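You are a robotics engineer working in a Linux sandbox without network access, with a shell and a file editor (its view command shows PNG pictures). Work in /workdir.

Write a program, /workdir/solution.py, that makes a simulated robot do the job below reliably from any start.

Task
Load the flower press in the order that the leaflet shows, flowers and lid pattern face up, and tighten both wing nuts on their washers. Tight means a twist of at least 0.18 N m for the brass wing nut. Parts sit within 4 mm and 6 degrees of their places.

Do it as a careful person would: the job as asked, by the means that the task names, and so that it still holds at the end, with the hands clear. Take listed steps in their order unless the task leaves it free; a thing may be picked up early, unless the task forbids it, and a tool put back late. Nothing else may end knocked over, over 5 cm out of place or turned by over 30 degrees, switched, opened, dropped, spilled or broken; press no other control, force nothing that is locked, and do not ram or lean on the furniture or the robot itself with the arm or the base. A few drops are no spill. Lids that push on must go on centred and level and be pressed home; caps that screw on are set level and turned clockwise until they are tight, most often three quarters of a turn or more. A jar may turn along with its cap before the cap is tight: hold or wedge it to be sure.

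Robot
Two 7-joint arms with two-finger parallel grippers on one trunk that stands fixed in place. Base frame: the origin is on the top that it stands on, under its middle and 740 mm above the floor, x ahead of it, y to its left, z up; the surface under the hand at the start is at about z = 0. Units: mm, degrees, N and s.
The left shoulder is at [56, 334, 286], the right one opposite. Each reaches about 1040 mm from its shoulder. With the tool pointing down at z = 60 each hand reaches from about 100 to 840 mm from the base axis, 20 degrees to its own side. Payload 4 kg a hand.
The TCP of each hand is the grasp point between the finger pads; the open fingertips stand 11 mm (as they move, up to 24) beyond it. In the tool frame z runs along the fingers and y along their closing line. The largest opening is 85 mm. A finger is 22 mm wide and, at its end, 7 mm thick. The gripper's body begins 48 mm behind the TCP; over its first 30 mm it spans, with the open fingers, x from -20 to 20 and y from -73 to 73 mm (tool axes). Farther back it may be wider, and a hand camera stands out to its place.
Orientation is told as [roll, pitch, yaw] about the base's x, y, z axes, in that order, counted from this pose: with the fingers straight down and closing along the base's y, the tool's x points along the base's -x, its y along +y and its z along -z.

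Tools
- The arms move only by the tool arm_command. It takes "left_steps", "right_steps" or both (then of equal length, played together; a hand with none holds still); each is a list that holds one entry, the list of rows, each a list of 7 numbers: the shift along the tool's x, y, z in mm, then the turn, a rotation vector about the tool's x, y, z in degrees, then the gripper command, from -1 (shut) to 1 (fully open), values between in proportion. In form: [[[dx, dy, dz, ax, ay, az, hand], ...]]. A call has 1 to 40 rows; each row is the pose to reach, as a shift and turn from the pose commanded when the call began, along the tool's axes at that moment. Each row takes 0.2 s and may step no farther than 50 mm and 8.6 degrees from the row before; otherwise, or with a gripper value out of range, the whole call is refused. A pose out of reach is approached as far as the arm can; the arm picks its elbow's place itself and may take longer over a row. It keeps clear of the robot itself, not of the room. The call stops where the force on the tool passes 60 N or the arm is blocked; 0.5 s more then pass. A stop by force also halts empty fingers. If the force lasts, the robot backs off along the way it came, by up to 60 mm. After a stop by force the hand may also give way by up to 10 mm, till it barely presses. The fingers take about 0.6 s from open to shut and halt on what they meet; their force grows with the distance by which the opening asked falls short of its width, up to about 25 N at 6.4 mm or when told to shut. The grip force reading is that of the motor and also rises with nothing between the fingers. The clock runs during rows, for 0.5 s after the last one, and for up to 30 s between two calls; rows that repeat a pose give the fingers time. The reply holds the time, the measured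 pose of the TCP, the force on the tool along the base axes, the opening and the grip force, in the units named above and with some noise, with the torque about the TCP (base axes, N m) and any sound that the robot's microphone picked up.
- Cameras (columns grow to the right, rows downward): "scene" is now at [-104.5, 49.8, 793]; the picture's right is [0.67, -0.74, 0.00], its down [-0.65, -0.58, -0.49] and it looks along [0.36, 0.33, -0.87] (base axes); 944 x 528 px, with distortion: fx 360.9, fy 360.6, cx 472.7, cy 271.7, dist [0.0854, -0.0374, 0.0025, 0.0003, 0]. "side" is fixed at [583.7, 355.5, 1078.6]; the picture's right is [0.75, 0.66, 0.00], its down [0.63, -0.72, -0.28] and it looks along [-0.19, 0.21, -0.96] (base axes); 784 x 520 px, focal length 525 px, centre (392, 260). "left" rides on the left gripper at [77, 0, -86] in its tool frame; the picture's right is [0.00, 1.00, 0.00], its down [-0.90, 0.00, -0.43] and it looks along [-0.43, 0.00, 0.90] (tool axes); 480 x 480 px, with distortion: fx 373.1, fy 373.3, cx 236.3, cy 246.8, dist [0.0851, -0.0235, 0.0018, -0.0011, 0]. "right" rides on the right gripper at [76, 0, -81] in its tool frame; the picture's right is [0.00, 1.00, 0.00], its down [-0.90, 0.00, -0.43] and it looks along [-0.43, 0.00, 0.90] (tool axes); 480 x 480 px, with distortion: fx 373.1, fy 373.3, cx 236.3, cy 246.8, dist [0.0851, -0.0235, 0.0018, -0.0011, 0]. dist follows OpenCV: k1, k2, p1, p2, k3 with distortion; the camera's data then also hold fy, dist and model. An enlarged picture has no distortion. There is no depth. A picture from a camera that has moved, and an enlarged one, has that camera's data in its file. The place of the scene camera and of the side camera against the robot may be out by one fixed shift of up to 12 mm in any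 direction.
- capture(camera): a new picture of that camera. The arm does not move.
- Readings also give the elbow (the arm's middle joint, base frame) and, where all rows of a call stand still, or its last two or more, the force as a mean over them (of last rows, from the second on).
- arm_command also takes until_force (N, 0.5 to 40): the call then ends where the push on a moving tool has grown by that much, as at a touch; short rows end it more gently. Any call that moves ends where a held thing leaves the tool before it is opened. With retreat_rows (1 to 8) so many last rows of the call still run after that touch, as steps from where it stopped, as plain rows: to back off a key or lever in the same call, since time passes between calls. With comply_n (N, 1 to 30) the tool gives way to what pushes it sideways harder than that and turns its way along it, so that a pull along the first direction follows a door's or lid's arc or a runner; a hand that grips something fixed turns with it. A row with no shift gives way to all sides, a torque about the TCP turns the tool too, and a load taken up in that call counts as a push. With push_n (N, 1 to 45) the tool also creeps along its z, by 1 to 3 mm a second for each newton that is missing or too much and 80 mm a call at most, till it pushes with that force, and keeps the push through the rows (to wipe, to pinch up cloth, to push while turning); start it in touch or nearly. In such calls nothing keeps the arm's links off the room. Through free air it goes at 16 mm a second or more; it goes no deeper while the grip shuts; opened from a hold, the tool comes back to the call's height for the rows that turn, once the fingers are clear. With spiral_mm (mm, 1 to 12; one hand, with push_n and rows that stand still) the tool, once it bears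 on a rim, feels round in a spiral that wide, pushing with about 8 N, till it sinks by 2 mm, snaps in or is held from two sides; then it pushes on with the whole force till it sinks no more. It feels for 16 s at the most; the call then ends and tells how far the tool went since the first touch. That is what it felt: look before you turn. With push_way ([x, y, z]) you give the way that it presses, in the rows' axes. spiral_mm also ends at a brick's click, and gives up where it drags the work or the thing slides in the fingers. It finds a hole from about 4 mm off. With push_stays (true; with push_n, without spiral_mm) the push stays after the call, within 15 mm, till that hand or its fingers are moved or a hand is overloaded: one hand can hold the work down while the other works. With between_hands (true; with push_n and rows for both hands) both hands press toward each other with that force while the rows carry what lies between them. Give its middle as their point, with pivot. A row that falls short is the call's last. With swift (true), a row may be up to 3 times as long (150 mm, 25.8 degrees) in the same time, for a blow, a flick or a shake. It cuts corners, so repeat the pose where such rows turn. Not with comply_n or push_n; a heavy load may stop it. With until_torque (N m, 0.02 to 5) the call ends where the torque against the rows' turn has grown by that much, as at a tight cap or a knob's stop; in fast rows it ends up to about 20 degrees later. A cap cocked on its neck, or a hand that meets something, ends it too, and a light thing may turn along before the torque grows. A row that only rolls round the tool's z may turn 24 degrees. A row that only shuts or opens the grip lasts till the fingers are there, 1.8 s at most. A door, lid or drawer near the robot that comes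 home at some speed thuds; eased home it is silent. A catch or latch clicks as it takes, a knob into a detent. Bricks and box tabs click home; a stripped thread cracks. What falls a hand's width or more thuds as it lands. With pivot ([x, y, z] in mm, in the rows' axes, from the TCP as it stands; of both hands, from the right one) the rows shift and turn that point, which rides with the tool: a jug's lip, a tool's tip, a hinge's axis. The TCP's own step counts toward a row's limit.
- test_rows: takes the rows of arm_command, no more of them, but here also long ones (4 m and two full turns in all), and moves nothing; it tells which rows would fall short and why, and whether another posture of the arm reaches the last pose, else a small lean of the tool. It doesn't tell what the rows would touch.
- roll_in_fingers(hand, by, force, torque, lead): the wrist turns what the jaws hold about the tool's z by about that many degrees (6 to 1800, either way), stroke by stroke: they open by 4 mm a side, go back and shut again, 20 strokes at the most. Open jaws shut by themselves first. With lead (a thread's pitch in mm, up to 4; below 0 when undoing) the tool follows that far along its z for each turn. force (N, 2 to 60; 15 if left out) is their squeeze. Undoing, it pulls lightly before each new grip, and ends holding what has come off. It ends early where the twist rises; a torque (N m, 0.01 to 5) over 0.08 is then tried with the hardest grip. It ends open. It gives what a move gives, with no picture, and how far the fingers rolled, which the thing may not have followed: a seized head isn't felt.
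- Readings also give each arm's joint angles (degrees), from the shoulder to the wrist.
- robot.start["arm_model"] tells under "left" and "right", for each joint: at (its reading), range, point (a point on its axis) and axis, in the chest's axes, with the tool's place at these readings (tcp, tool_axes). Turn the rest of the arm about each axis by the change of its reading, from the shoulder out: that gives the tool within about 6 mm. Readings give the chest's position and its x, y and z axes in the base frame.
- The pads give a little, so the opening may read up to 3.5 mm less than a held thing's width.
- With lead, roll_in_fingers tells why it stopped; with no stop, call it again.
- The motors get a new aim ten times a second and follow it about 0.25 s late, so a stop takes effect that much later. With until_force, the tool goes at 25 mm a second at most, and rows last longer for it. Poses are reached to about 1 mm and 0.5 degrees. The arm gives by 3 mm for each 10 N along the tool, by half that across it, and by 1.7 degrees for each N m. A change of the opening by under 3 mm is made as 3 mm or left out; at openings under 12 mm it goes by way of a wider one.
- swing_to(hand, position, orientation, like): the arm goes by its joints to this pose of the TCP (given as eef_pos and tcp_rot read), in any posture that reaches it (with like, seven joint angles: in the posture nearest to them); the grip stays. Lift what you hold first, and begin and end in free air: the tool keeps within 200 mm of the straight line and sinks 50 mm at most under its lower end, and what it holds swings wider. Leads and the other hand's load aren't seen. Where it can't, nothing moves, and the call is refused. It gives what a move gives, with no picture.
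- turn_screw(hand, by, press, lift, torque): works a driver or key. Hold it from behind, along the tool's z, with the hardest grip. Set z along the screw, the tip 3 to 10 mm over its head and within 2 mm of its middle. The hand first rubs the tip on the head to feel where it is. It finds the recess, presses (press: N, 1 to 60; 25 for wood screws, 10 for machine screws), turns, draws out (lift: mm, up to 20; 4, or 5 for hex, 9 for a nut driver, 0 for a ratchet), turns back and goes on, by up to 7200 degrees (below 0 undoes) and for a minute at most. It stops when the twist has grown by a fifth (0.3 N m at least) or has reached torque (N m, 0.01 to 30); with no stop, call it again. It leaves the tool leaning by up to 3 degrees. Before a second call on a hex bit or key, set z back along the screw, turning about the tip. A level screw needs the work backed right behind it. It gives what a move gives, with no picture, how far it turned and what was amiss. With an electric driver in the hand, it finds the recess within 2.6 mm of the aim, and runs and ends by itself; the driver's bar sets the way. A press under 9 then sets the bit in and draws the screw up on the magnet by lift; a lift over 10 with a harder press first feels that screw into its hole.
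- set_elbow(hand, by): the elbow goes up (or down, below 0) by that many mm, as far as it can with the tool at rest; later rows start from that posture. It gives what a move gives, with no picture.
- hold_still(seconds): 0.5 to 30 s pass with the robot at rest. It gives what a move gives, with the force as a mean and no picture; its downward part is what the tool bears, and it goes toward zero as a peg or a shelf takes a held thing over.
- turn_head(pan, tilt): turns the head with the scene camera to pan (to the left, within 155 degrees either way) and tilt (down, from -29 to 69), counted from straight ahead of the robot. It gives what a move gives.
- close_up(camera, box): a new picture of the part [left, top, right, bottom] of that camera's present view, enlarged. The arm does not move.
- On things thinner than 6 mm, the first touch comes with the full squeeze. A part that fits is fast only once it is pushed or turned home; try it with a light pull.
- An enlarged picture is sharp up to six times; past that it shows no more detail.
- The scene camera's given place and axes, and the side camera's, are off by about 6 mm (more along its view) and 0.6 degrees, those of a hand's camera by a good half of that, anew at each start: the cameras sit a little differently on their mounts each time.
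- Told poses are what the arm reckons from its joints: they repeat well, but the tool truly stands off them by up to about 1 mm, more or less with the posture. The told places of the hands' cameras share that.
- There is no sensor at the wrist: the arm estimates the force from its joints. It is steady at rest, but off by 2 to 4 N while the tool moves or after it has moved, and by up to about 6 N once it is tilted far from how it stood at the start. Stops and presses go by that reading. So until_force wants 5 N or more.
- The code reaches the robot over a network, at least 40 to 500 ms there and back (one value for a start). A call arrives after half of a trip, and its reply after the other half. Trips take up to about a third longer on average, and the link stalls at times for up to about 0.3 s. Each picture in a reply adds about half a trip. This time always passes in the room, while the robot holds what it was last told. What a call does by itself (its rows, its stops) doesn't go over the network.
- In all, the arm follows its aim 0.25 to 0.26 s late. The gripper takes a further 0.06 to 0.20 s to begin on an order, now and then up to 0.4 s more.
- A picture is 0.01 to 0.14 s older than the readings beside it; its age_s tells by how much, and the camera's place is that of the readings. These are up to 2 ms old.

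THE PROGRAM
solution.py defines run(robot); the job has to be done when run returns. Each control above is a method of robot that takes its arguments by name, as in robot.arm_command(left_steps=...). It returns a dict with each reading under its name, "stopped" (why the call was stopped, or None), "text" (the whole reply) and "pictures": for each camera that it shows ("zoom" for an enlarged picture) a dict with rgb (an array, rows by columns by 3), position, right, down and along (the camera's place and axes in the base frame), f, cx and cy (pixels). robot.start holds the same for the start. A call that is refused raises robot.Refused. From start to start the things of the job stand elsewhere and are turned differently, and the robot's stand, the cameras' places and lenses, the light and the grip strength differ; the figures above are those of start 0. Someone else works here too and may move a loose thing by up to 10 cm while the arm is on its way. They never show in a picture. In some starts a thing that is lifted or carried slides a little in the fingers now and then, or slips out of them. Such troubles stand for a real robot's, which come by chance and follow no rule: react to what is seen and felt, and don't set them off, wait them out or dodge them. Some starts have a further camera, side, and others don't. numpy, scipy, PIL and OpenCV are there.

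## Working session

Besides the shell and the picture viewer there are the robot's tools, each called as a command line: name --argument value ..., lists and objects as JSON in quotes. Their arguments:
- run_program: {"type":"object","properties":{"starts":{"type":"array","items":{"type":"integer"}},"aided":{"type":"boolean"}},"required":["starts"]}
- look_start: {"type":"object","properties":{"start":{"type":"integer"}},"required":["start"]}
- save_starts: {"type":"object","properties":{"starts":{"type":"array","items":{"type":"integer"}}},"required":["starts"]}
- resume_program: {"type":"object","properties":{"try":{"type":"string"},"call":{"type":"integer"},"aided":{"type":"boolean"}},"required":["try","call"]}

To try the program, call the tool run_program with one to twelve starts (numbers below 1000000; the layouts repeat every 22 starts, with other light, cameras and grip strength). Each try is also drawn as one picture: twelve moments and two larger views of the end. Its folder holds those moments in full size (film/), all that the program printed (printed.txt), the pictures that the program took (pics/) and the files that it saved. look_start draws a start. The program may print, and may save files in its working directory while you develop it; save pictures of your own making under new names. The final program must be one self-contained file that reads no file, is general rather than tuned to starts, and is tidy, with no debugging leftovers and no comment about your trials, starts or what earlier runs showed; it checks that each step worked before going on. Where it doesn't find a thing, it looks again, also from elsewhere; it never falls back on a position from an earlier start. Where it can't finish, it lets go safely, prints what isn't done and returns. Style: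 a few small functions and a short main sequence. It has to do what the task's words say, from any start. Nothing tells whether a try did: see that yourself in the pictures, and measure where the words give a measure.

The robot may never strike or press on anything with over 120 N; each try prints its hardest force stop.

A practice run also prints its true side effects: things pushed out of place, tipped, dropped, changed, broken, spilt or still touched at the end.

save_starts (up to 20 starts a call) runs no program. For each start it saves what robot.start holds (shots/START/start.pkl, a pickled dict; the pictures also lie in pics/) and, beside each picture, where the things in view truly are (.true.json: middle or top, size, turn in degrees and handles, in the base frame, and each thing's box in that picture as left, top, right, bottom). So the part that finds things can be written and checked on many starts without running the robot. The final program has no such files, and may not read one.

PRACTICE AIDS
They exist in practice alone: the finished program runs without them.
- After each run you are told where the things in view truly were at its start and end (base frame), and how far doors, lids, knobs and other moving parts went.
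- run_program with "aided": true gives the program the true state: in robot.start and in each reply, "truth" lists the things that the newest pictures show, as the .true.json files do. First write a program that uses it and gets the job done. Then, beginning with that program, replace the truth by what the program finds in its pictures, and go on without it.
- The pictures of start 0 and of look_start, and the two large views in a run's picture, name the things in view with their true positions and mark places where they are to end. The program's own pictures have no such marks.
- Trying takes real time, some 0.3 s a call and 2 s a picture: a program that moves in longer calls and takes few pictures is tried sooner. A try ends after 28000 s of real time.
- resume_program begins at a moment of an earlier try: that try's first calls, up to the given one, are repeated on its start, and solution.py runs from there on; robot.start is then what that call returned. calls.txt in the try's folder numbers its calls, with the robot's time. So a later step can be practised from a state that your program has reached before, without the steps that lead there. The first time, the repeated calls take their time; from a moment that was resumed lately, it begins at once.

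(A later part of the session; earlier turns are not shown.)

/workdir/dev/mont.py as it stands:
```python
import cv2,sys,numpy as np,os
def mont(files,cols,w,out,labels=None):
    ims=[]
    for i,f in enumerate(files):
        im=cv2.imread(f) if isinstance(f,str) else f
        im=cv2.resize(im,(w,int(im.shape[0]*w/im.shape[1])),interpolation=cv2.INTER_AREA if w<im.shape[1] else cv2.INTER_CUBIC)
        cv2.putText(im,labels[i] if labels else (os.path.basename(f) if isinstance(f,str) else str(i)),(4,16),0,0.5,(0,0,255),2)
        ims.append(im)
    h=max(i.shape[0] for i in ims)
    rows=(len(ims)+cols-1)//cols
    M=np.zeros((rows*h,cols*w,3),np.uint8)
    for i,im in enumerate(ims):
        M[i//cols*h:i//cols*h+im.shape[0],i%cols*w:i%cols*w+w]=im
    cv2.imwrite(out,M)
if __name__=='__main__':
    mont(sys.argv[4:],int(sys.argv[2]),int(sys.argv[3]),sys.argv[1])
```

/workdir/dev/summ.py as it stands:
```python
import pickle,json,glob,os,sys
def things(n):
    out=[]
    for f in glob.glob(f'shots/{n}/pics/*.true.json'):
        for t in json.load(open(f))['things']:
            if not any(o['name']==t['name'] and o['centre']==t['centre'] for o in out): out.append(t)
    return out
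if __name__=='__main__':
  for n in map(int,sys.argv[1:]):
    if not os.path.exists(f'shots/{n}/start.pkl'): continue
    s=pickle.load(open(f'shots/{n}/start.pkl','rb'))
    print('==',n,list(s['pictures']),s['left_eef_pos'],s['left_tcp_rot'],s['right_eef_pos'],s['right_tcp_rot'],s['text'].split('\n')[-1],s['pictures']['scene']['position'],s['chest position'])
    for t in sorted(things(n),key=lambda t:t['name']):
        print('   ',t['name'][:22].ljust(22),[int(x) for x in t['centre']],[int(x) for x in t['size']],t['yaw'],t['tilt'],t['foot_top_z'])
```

```bash
cd /workdir; cat > dev/summ3.py <<'E'
import sys;sys.path.insert(0,'dev')
from summ import *
for n in range(24):
    if not os.path.exists(f'shots/{n}/start.pkl'): continue
    s=pickle.load(open(f'shots/{n}/start.pkl','rb'))
    T=things(n)
    def g(k): return ' '.join(f"({t['centre'][0]:.0f},{t['centre'][1]:.0f}|{t['yaw']:.0f}/{t['tilt']})" for t in T if k in t['name'] and 'size' in t)
    print(n,'B',g('blue'),'P',g('pink v'),'F',g('fern'),'L',g('lid'),'hand',s['left_eef_pos'],s['right_eef_pos'])
E
python3 dev/summ3.py; python3 -c "
import sys;sys.path.insert(0,'dev')
from mont import mont
ns=[1,2,3,4,5,6]
mont([f'shots/{n}/pics/000_side.png' for n in ns],2,944,'view/a.png',[str(n) for n in ns])
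"
```

```text
0 B (179,503|175/0) P (192,669|175/0) F (648,566|-176/0) L (658,400|-176/0) hand [167.9, 662.6, 351.1] [375.1, 31.7, 300.9]
1 B (216,499|178/0) P (221,665|178/0) F (641,572|-177/0) L (649,406|-177/0) hand [422.6, 558.3, 341.5] [376.3, 15.2, 290.4]
2 B (169,498|179/0) P (172,664|179/0) F (655,565|-177/0) L (664,399|-177/0) hand [67.1, 805.0, 261.4] [373.5, 49.8, 256.1]
3 B (173,494|-179/0) P (170,660|-179/0) F (648,586|-175/0) L (662,421|-175/0) hand [69.6, 805.4, 264.0] [376.1, 3.0, 246.1]
4 B (195,494|-180/0) P (194,660|-180/0) F (619,588|-175/0) L (634,422|-175/0) hand [468.4, 588.8, 260.5] [376.2, 15.1, 255.9]
5 B (201,498|-178/0) P (195,664|-178/0) F (624,589|-176/0) L (636,423|-176/0) hand [210.4, 781.2, 247.7] [370.6, 65.3, 251.2]
6 B (197,476|-176/0) P (185,642|-176/0) F (652,571|178/0) L (646,405|178/0) hand [205.6, 781.5, 276.9] [375.7, 14.5, 292.3]
7 B (164,508|173/0) P (183,673|173/0) F (642,588|180/0) L (641,422|180/0) hand [167.8, 663.1, 344.9] [450.9, 89.3, 274.6]
8 B (208,504|173/0) P (228,669|173/0) F (629,585|-178/0) L (636,420|-178/0) hand [375.1, 501.2, 340.9] [375.8, 13.6, 250.1]
9 B (536,-344|89/0) P (702,-346|89/0) F (626,-807|92/0) L (460,-813|92/0) hand [458.4, -35.2, 260.8] [210.6, -781.3, 260.6]
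10 B (187,509|-174/0) P (169,674|-174/0) F (637,588|-176/0) L (649,422|-176/0) hand [432.4, 546.6, 251.6] [370.4, 65.6, 240.8]
11 B (202,497|-177/0) P (194,662|-177/0) F (647,576|-176/0) L (659,410|-176/0) hand [211.1, 780.7, 271.0] [368.7, 73.2, 330.4]
12 B (216,500|180/0) P (217,666|180/0) F (637,576|180/0) L (636,410|180/0) hand [467.8, 513.6, 308.8] [373.0, 50.8, 336.1]
13 B (173,513|-177/0) P (163,678|-177/0) F (641,582|-174/0) L (657,416|-174/0) hand [68.7, 805.6, 301.9] [370.4, 65.7, 312.3]
14 B (224,488|176/0) P (237,654|176/0) F (618,569|-180/0) L (619,403|-180/0) hand [437.2, 593.5, 305.3] [373.6, 40.6, 280.6]
17 B (195,502|-177/0) P (187,668|-177/0) F (654,574|-177/0) L (663,408|-177/0) hand [418.6, 651.0, 268.0] [371.2, 63.4, 343.7]
18 B (215,493|179/0) P (218,659|179/0) F (639,590|-175/0) L (653,424|-175/0) hand [495.7, 539.1, 261.1] [452.7, 80.4, 289.9]
19 B (199,494|-172/0) P (176,659|-172/0) F (637,572|177/0) L (628,406|177/0) hand [211.2, 780.5, 300.6] [374.6, 34.3, 262.7]
20 B (202,479|-177/0) P (195,645|-177/0) F (647,530|175/0) L (634,365|175/0) hand [431.7, 616.1, 252.1] [374.8, 38.2, 255.1]
21 B (196,493|-178/0) P (189,659|-178/0) F (634,594|179/0) L (633,428|179/0) hand [207.4, 781.5, 251.4] [372.4, 53.5, 289.4]
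22 B (178,503|175/0) P (192,669|175/0) F (648,566|-176/0) L (658,401|-176/0) hand [205.8, 781.1, 271.4] [375.7, 3.1, 250.5]
23 B (216,499|178/0) P (221,665|178/0) F (641,572|-177/0) L (649,406|-177/0) hand [366.4, 553.8, 350.9] [376.0, 13.4, 283.4]
```

View /workdir/view/a.png

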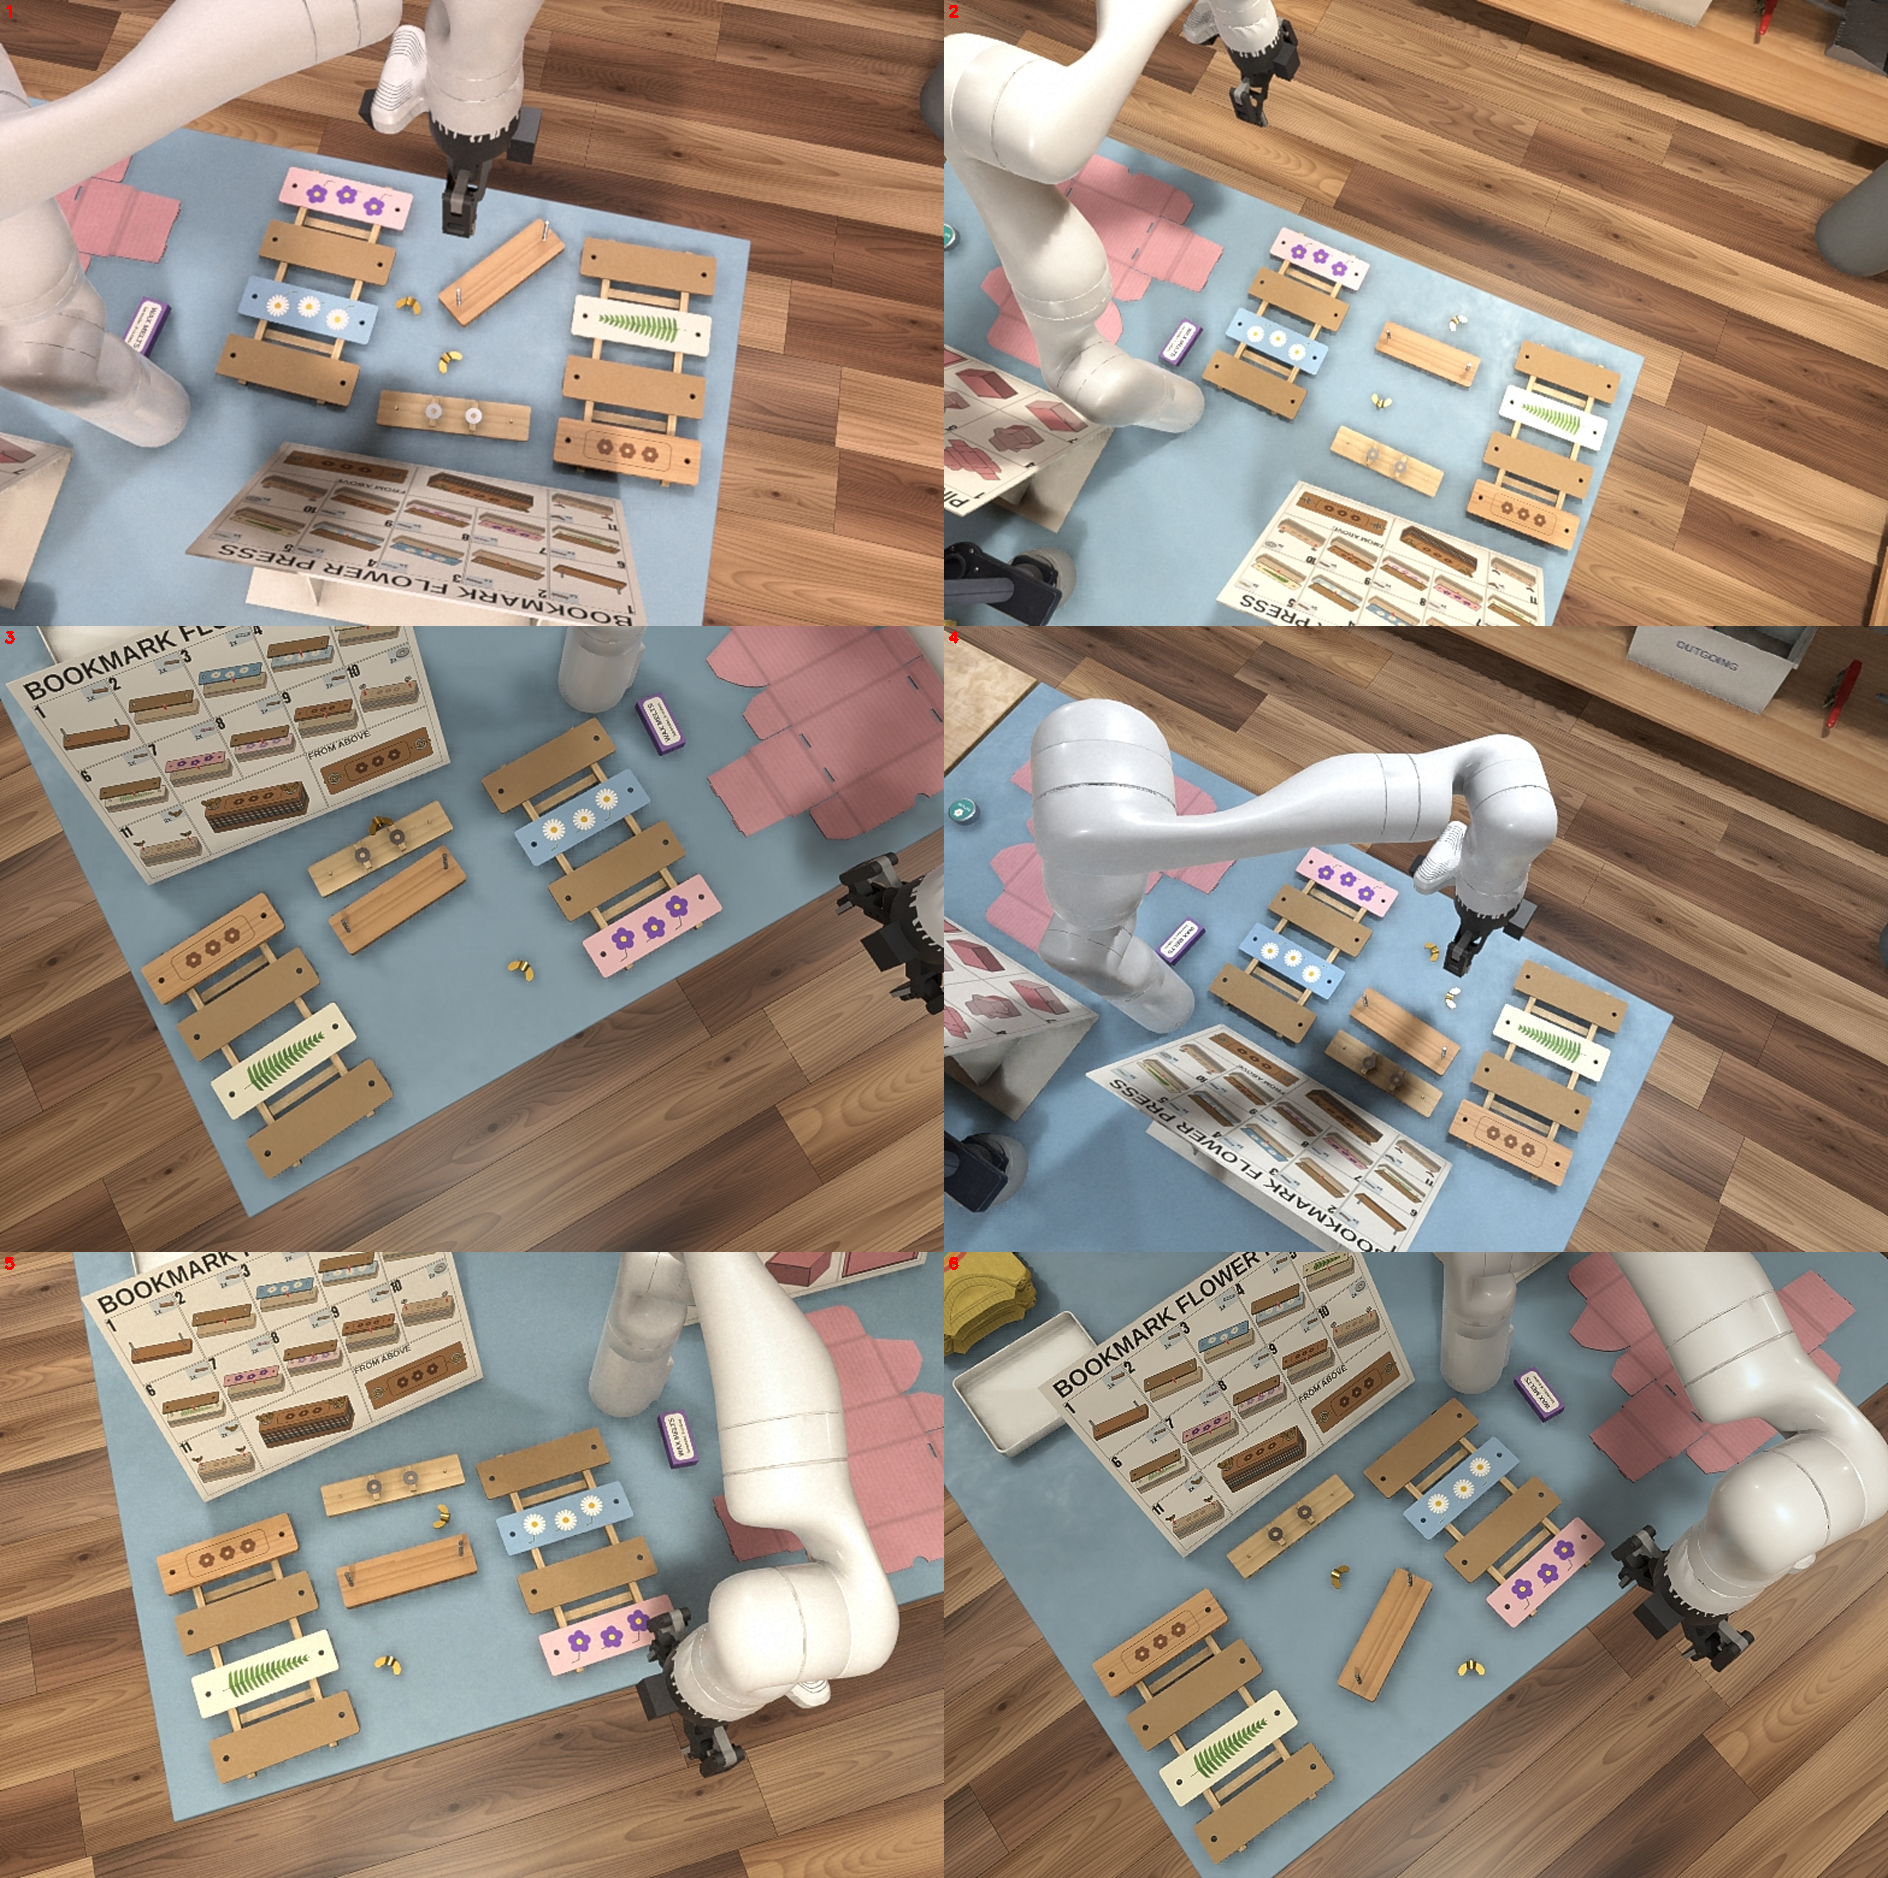

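```bash
cd /workdir; sed -i "s/for t in sorted(things(n),key=lambda t:t\['name'\]):/for t in sorted([t for t in things(n) if 'size' in t],key=lambda t:t['name']):/" dev/summ.py; python3 dev/summ.py 9 38 31; python3 -c "
import sys;sys.path.insert(0,'dev')
from mont import mont
ns=[9,38,31]
mont([f'shots/{n}/pics/000_{c}.png' for n in ns for c in ['side','scene']],2,944,'view/a.png',[str(n) for n in ns for c in 'ab'])
"
```

```text
== 9 ['scene', 'right', 'left', 'side'] [458.4, -35.2, 260.8] [0.0, 0.0, 0.0] [210.6, -781.3, 260.6] [-0.1, 0.1, 0.0] head pan, tilt: [-46.8, 41.4] [-93.2 -71.1 822.3] [0.1, 0.1, 285.8]
    blue daisy blotter     [536, -344, 14] [176, 54, 3] 89.0 0 [12.0, 15.0]
    brass wing nut         [456, -644, 17] [34, 13, 18] 95.0 0 [8.0, 26.0]
    brass wing nut         [762, -382, 6] [34, 13, 18] 18.0 95 [-2.0, 13.0]
    corrugated card layer  [709, -804, 14] [176, 54, 4] 92.0 0 [12.0, 17.0]
    corrugated card layer  [619, -345, 14] [176, 54, 4] 89.0 0 [12.0, 17.0]
    corrugated card layer  [543, -810, 14] [176, 54, 4] 92.0 0 [12.0, 17.0]
    corrugated card layer  [453, -342, 14] [176, 54, 4] 89.0 0 [12.0, 17.0]
    cream fern blotter     [626, -807, 14] [176, 54, 3] 92.0 0 [12.0, 15.0]
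    flower press base      [585, -569, 33] [176, 54, 65] 52.0 0 [0.0, 65.0]
    pink viola blotter     [702, -346, 14] [176, 54, 3] 89.0 0 [12.0, 15.0]
    steel washer           [452, -597, 16] [20, 19, 2] 95.0 0 [15.0, 17.0]
    steel washer           [447, -547, 16] [20, 19, 2] 95.0 0 [15.0, 17.0]
    wooden press lid       [460, -813, 17] [176, 54, 10] 92.0 0 [12.0, 22.0]
== 38 ['scene', 'right', 'left', 'side'] [457.8, -44.8, 242.1] [0.0, 0.0, 0.0] [498.8, -335.5, 244.2] [0.0, 0.0, 0.0] head pan, tilt: [-36.4, 54.0] [-92.6 -49.6 802.3] [-0.1, -0.0, 285.7]
    blue daisy blotter     [538, -336, 14] [176, 54, 3] 81.0 0 [12.0, 15.0]
    brass wing nut         [670, -513, 6] [34, 13, 18] 55.0 95 [-2.0, 13.0]
    brass wing nut         [498, -651, 6] [34, 13, 18] 90.0 95 [-2.0, 13.0]
    corrugated card layer  [711, -767, 14] [176, 54, 4] 91.0 0 [12.0, 17.0]
    corrugated card layer  [620, -350, 14] [176, 54, 4] 81.0 0 [12.0, 17.0]
    corrugated card layer  [545, -772, 14] [176, 54, 4] 91.0 0 [12.0, 17.0]
    corrugated card layer  [456, -323, 14] [176, 54, 4] 81.0 0 [12.0, 17.0]
    cream fern blotter     [628, -769, 14] [176, 54, 3] 91.0 0 [12.0, 15.0]
    flower press base      [569, -561, 33] [176, 54, 65] 79.0 0 [0.0, 65.0]
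    pink viola blotter     [702, -363, 14] [176, 54, 3] 81.0 0 [12.0, 15.0]
    ribbed drying rack     [579, -343, 6] [114, 312, 12] 81.0 0 [0.0, 12.0]
    steel washer           [441, -573, 16] [20, 19, 2] 88.0 0 [15.0, 17.0]
    steel washer           [443, -523, 16] [20, 19, 2] 88.0 0 [15.0, 17.0]
    wooden press lid       [462, -774, 17] [176, 54, 10] 91.0 0 [12.0, 22.0]
== 31 ['scene', 'right', 'left', 'side'] [543.1, -21.8, 293.5] [0.0, 0.0, 0.0] [498.9, -335.6, 293.1] [0.0, 0.0, 0.0] head pan, tilt: [-33.8, 42.0] [-79.5 -53.9 821.2] [0.0, 0.0, 285.9]
    blue daisy blotter     [536, -344, 14] [176, 54, 3] 89.0 0 [12.0, 15.0]
    brass wing nut         [456, -644, 17] [34, 13, 18] 95.0 0 [8.0, 26.0]
    brass wing nut         [762, -382, 6] [34, 13, 18] 18.0 95 [-2.0, 13.0]
    corrugated card layer  [709, -804, 14] [176, 54, 4] 92.0 0 [12.0, 17.0]
    corrugated card layer  [619, -345, 14] [176, 54, 4] 89.0 0 [12.0, 17.0]
    corrugated card layer  [543, -810, 14] [176, 54, 4] 92.0 0 [12.0, 17.0]
    corrugated card layer  [453, -342, 14] [176, 54, 4] 89.0 0 [12.0, 17.0]
    cream fern blotter     [626, -807, 14] [176, 54, 3] 92.0 0 [12.0, 15.0]
    flower press base      [585, -569, 33] [176, 54, 65] 52.0 0 [0.0, 65.0]
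    pink viola blotter     [702, -346, 14] [176, 54, 3] 89.0 0 [12.0, 15.0]
    ribbed drying rack     [578, -344, 6] [114, 312, 12] 89.0 0 [0.0, 12.0]
    steel washer           [452, -597, 16] [20, 19, 2] 95.0 0 [15.0, 17.0]
    steel washer           [447, -547, 16] [20, 19, 2] 95.0 0 [15.0, 17.0]
    wooden press lid       [460, -813, 17] [176, 54, 10] 92.0 0 [12.0, 22.0]
```

View /workdir/view/a.png

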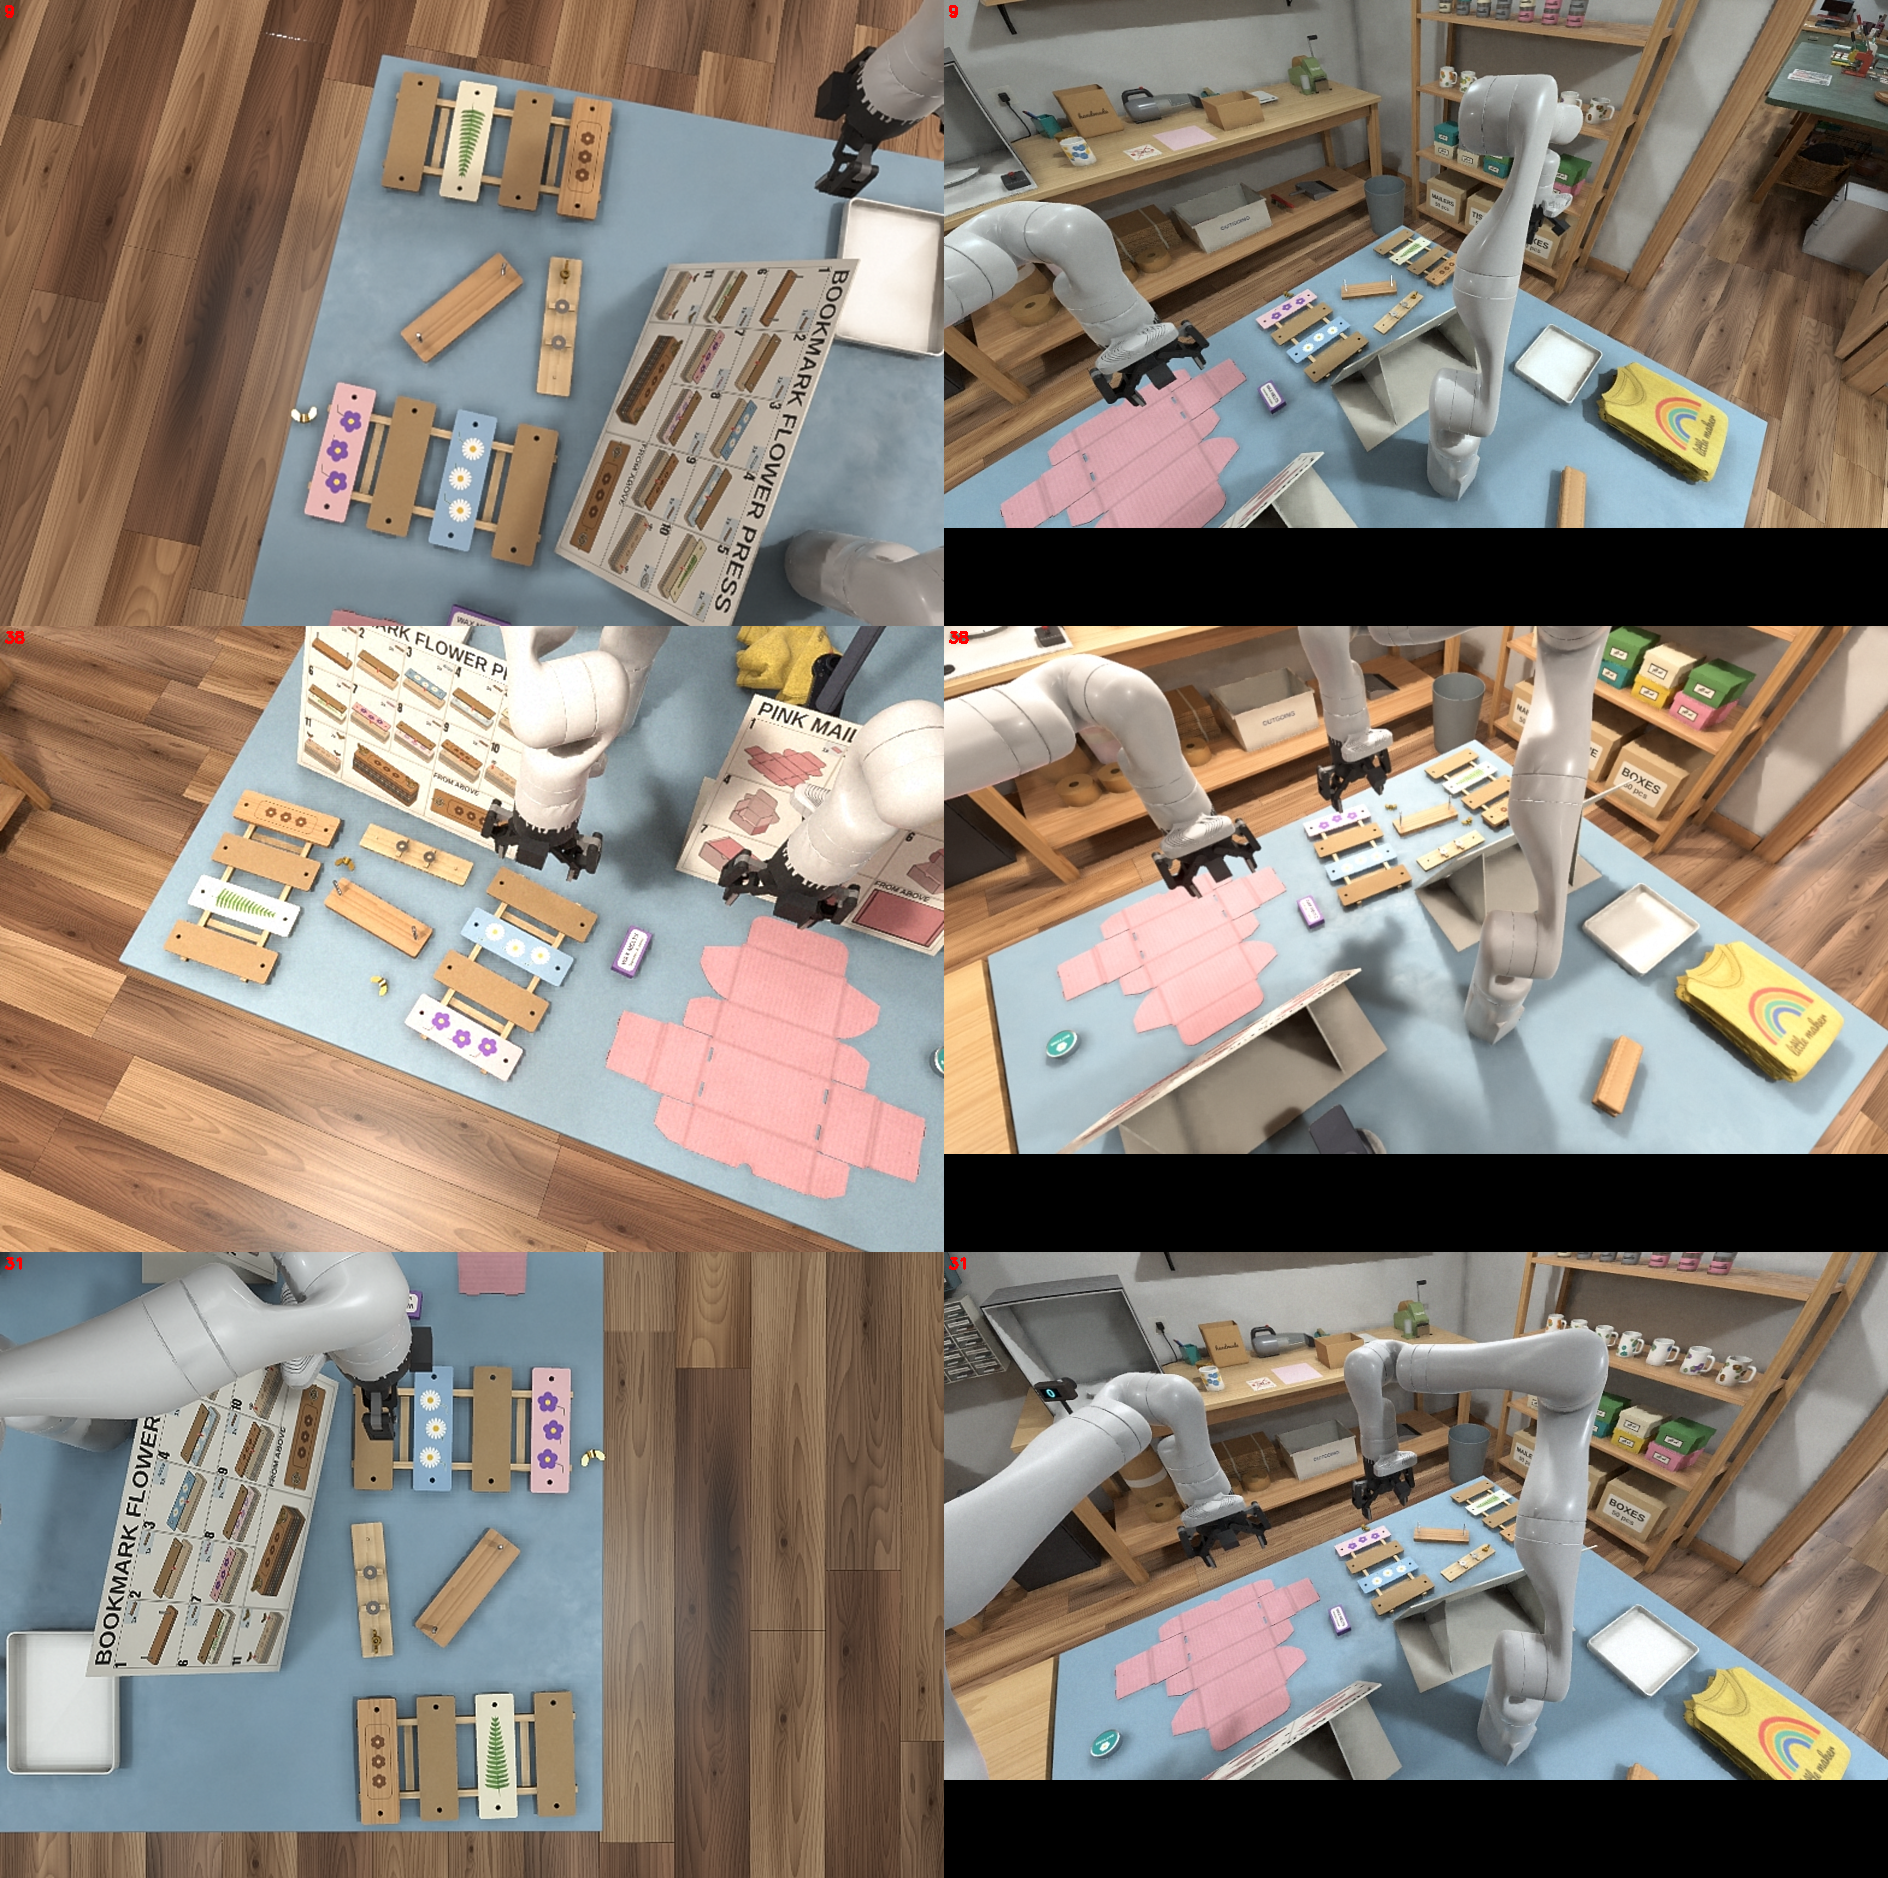

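save_starts --starts '[59,81,103,60,82,53,125,147]'

```text
start 59: the simulator could not run this start; take another
shots/81: start.pkl, pics/000_scene.true.json, pics/000_right.true.json, pics/000_left.true.json, pics/000_side.true.json
start 103: the simulator could not run this start; take another
shots/60: start.pkl, pics/000_scene.true.json, pics/000_right.true.json, pics/000_left.true.json, pics/000_side.true.json
shots/82: start.pkl, pics/000_scene.true.json, pics/000_right.true.json, pics/000_left.true.json, pics/000_side.true.json
shots/53: start.pkl, pics/000_scene.true.json, pics/000_right.true.json, pics/000_left.true.json, pics/000_side.true.json
shots/125: start.pkl, pics/000_scene.true.json, pics/000_right.true.json, pics/000_left.true.json, pics/000_side.true.json
start 147: the simulator could not run this start; take another
```

```bash
cd /workdir; python3 dev/summ.py 81 125 60| grep -v corrug; python3 -c "
import sys;sys.path.insert(0,'dev')
from mont import mont
ns=[81,125]
mont([f'shots/{n}/pics/000_{c}.png' for n in ns for c in ['side','scene']],2,800,'view/a.png',[str(n) for n in ns for c in 'ab'])
"; grep -h -A0 -o '"name": "hardware block[^}]*}' shots/*/pics/*.true.json | head -3
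```

```text
== 81 ['scene', 'right', 'left', 'side'] [374.1, -41.9, 221.1] [0.0, 0.0, 0.0] [499.2, -336.2, 243.8] [0.0, -0.1, 0.0] head pan, tilt: [-24.0, 48.1] [-77.2 -36.9 811.2] [0.1, -0.1, 285.6]
    blue daisy blotter     [538, -328, 14] [176, 54, 3] 91.0 0 [12.0, 15.0]
    brass wing nut         [677, -532, 6] [34, 13, 18] -134.0 95 [-2.0, 13.0]
    brass wing nut         [574, -520, 6] [34, 13, 18] -143.0 95 [-2.0, 13.0]
    cream fern blotter     [626, -774, 14] [176, 54, 3] 97.0 0 [12.0, 15.0]
    flower press base      [610, -615, 33] [176, 54, 65] -3.0 0 [0.0, 65.0]
    mailer leaflet         [219, 70, 133] [420, 193, 265] 90.0 0 [0.0, 265.0]
    pink viola blotter     [704, -326, 14] [176, 54, 3] 91.0 0 [12.0, 15.0]
    steel washer           [426, -588, 16] [20, 19, 2] 69.0 0 [15.0, 17.0]
    steel washer           [443, -541, 16] [20, 19, 2] 69.0 0 [15.0, 17.0]
    wooden press lid       [461, -793, 17] [176, 54, 10] 97.0 0 [12.0, 22.0]
== 125 ['scene', 'right', 'left', 'side'] [375.1, -13.2, 262.7] [0.0, 0.1, 0.0] [499.1, -335.5, 263.2] [0.0, 0.0, 0.0] head pan, tilt: [-26.7, 46.5] [-77.5 -41.5 813.8] [-0.0, -0.2, 285.8]
    blue daisy blotter     [538, -328, 14] [176, 54, 3] 91.0 0 [12.0, 15.0]
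    brass wing nut         [677, -532, 6] [34, 13, 18] -134.0 95 [-2.0, 13.0]
    brass wing nut         [574, -520, 6] [34, 13, 18] -143.0 95 [-2.0, 13.0]
    cream fern blotter     [626, -774, 14] [176, 54, 3] 97.0 0 [12.0, 15.0]
    flower press base      [610, -615, 33] [176, 54, 65] -3.0 0 [0.0, 65.0]
    mailer leaflet         [219, 73, 133] [420, 193, 265] 90.0 0 [0.0, 265.0]
    pink viola blotter     [704, -326, 14] [176, 54, 3] 91.0 0 [12.0, 15.0]
    ribbed drying rack     [579, -327, 6] [114, 312, 12] 91.0 0 [0.0, 12.0]
    steel washer           [426, -588, 16] [20, 19, 2] 69.0 0 [15.0, 17.0]
    steel washer           [443, -541, 16] [20, 19, 2] 69.0 0 [15.0, 17.0]
    wooden press lid       [461, -793, 17] [176, 54, 10] 97.0 0 [12.0, 22.0]
== 60 ['scene', 'right', 'left', 'side'] [374.0, -40.8, 219.6] [0.1, 0.0, 0.0] [172.1, -661.1, 244.3] [0.0, 0.0, 0.0] head pan, tilt: [-39.0, 45.6] [-87.4 -58.7 815.3] [0.0, 0.1, 285.9]
    blue daisy blotter     [538, -336, 14] [176, 54, 3] 81.0 0 [12.0, 15.0]
    brass wing nut         [670, -513, 6] [34, 13, 18] 55.0 95 [-2.0, 13.0]
    brass wing nut         [498, -651, 6] [34, 13, 18] 90.0 95 [-2.0, 13.0]
    cream fern blotter     [628, -769, 14] [176, 54, 3] 91.0 0 [12.0, 15.0]
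    flower press base      [569, -561, 33] [176, 54, 65] 79.0 0 [0.0, 65.0]
    flower press leaflet   [276, -592, 133] [420, 193, 265] 84.0 0 [0.0, 265.0]
    mailer leaflet         [218, 76, 133] [420, 193, 265] 90.0 0 [0.0, 265.0]
    pink viola blotter     [702, -363, 14] [176, 54, 3] 81.0 0 [12.0, 15.0]
    steel washer           [441, -573, 16] [20, 19, 2] 88.0 0 [15.0, 17.0]
    steel washer           [443, -523, 16] [20, 19, 2] 88.0 0 [15.0, 17.0]
    wooden press lid       [462, -774, 17] [176, 54, 10] 91.0 0 [12.0, 22.0]
"name": "hardware block", "centre": [405.0, 397.0, 8.0], "size": [190.0, 44.0, 15.0], "yaw": -176.0, "tilt": 0, "foot_top_z": [0.0, 15.0], "box": [-17, -6, 103, 240]}
--
"name": "hardware block", "centre": [405.0, 397.0, 8.0], "size": [190.0, 44.0, 15.0], "yaw": -176.0, "tilt": 0, "foot_top_z": [0.0, 15.0]}
```

View /workdir/view/a.png

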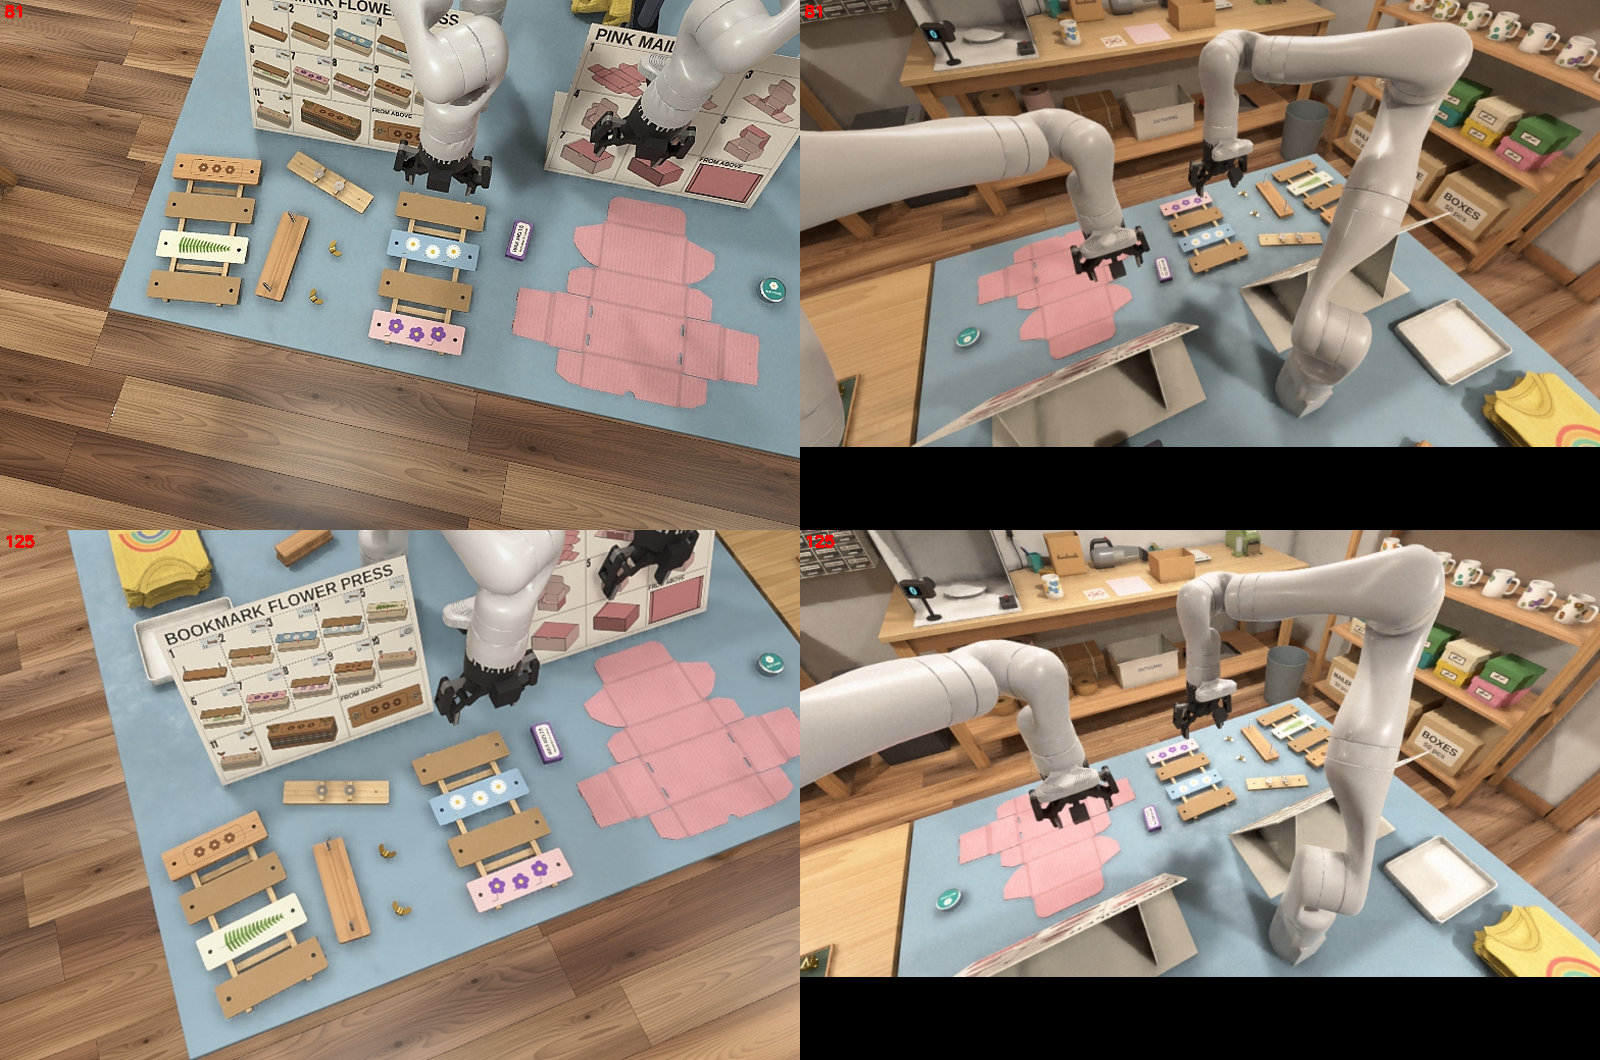

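```bash
cd /workdir; cat > dev/lib0.py <<'E'
import numpy as np, cv2, pickle
from scipy.spatial.transform import Rotation as Rot
R0=np.diag([-1.,1.,-1.])
def rot(rpy): return Rot.from_euler('xyz',rpy,degrees=True).as_matrix()@R0
def rpy(R): return Rot.from_matrix(R@R0.T).as_euler('xyz',degrees=True)
def down(yaw,lean=0,roll=0):
    return Rot.from_euler('z',yaw,degrees=True).as_matrix()@Rot.from_euler('y',lean,degrees=True).as_matrix()@Rot.from_euler('x',roll,degrees=True).as_matrix()@R0
class Arm:
    def __init__(s,robot,hand):
        s.r=robot;s.h=hand;s.grip=1.;s.take(robot.start);s.n=0
    def take(s,rep):
        s.rep=rep
        s.p=np.array(rep[s.h+'_eef_pos'],float);s.R=rot(rep[s.h+'_tcp_rot'])
        s.gap=rep[s.h+'_finger_gap'];s.F=np.array(rep[s.h+'_wrist_force']);s.T=np.array(rep[s.h+'_ft_torque']);s.q=rep[s.h+'_joint angles']
        return rep
    def rows(s,p,R,grip,step=40,turn=8,hold=0):
        d=s.R.T@(np.array(p)-s.p);w=Rot.from_matrix(s.R.T@R).as_rotvec(degrees=True)
        n=max(1,int(np.ceil(max(np.linalg.norm(d)/step,np.linalg.norm(w)/turn))))
        rows=[[*(d*k/n),*(w*k/n),grip] for k in range(1,n+1)]
        return [[float(x) for x in r] for r in rows+[rows[-1]]*hold]
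    def move(s,p=None,R=None,gap=None,step=40,turn=8,hold=0,**kw):
        if gap is not None: s.grip=float(np.clip(gap/42.5-1,-1,1))
        p=s.p if p is None else p;R=s.R if R is None else R
        rows=s.rows(p,R,s.grip,step,turn,hold)
        while len(rows)>40:
            s.take(s.r.arm_command(**{s.h+'_steps':[rows[:40]]},**kw))
            if s.rep['stopped']: break
            rows=s.rows(p,R,s.grip,step,turn,hold)
        else:
            s.take(s.r.arm_command(**{s.h+'_steps':[rows]},**kw))
        print('move',np.round(p,1),np.round(rpy(R),1),'->',s.p,np.round(rpy(s.R),1),'gap',s.gap,'F',s.F,'T',s.T,'q',s.q,s.rep['stopped'],list(s.rep.get('pictures',{})),'t',s.rep['time'])
        return s.rep
    def shot(s,name,box=None):
        rep=s.r.capture(camera=s.h) if box is None else s.r.close_up(camera=s.h,box=box)
        pic=rep['pictures']['zoom' if box else s.h]
        pic=dict(pic);pic['tcp']=np.array(rep.get(s.h+'_eef_pos',s.p));pic['R']=rot(rep[s.h+'_tcp_rot']) if s.h+'_tcp_rot' in rep else s.R
        pickle.dump(pic,open(name+'.pkl','wb'));cv2.imwrite(name+'.png',pic['rgb'][:,:,::-1])
        return pic
def project(pic,P):
    d=np.array(P)-pic['position'];z=d@pic['along']
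    x=d@pic['right']/z;y=d@pic['down']/z
    return np.array([pic['cx']+pic['f']*x,pic['cy']+pic['f']*y])
def box(pic,P,half):
    u,v=project(pic,P);u=np.clip(u,half,480-half);v=np.clip(v,half,480-half)
    return [int(u-half),int(v-half),int(u+half),int(v+half)]
E
cat > dev/e1.py <<'E'
def run(robot):
    a=Arm(robot,'left')
    print([k for k in robot.start], [m for m in dir(robot) if not m.startswith('_')])
    rep=a.move([420,560,350],down(0))
    print(rep['text'])
    a.shot('top')
    # nut lying
    a.move([342,650,120],down(0)); a.move([342,650,60],down(0))
    p=a.shot('nut'); z=a.shot('nutz',box(p,[342,650,6],50)); print({k:v for k,v in z.items() if k!='rgb'},z['rgb'].shape)
    a.move([342,650,120],down(0))
    # base
    a.move([422,599,120],down(-69))
    p=a.shot('base'); a.shot('basez',box(p,[396,667,45],50));a.shot('basez2',box(p,[448,531,45],50))
    a.move([430,440,120],down(-90)); a.move([430,440,70],down(-90))
    p=a.shot('wash'); a.shot('washz',box(p,[432,406,16],90))
    a.move([450,560,200],down(-90))
    a.move([450,500,200],down(-90,-25))
    p=a.shot('leaf');a.shot('leafz',[40,100,440,400])
    a.move([450,560,200],down(0))
    a.move([660,400,110],down(4))
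    p=a.shot('lid');a.shot('lidz',box(p,[585,395,22],50))
    a.move([655,483,110],down(4))
    p=a.shot('card');a.shot('cardz',box(p,[580,478,17],50))
E
cat dev/lib0.py dev/e1.py > solution.py
```

```text
(no output)
```

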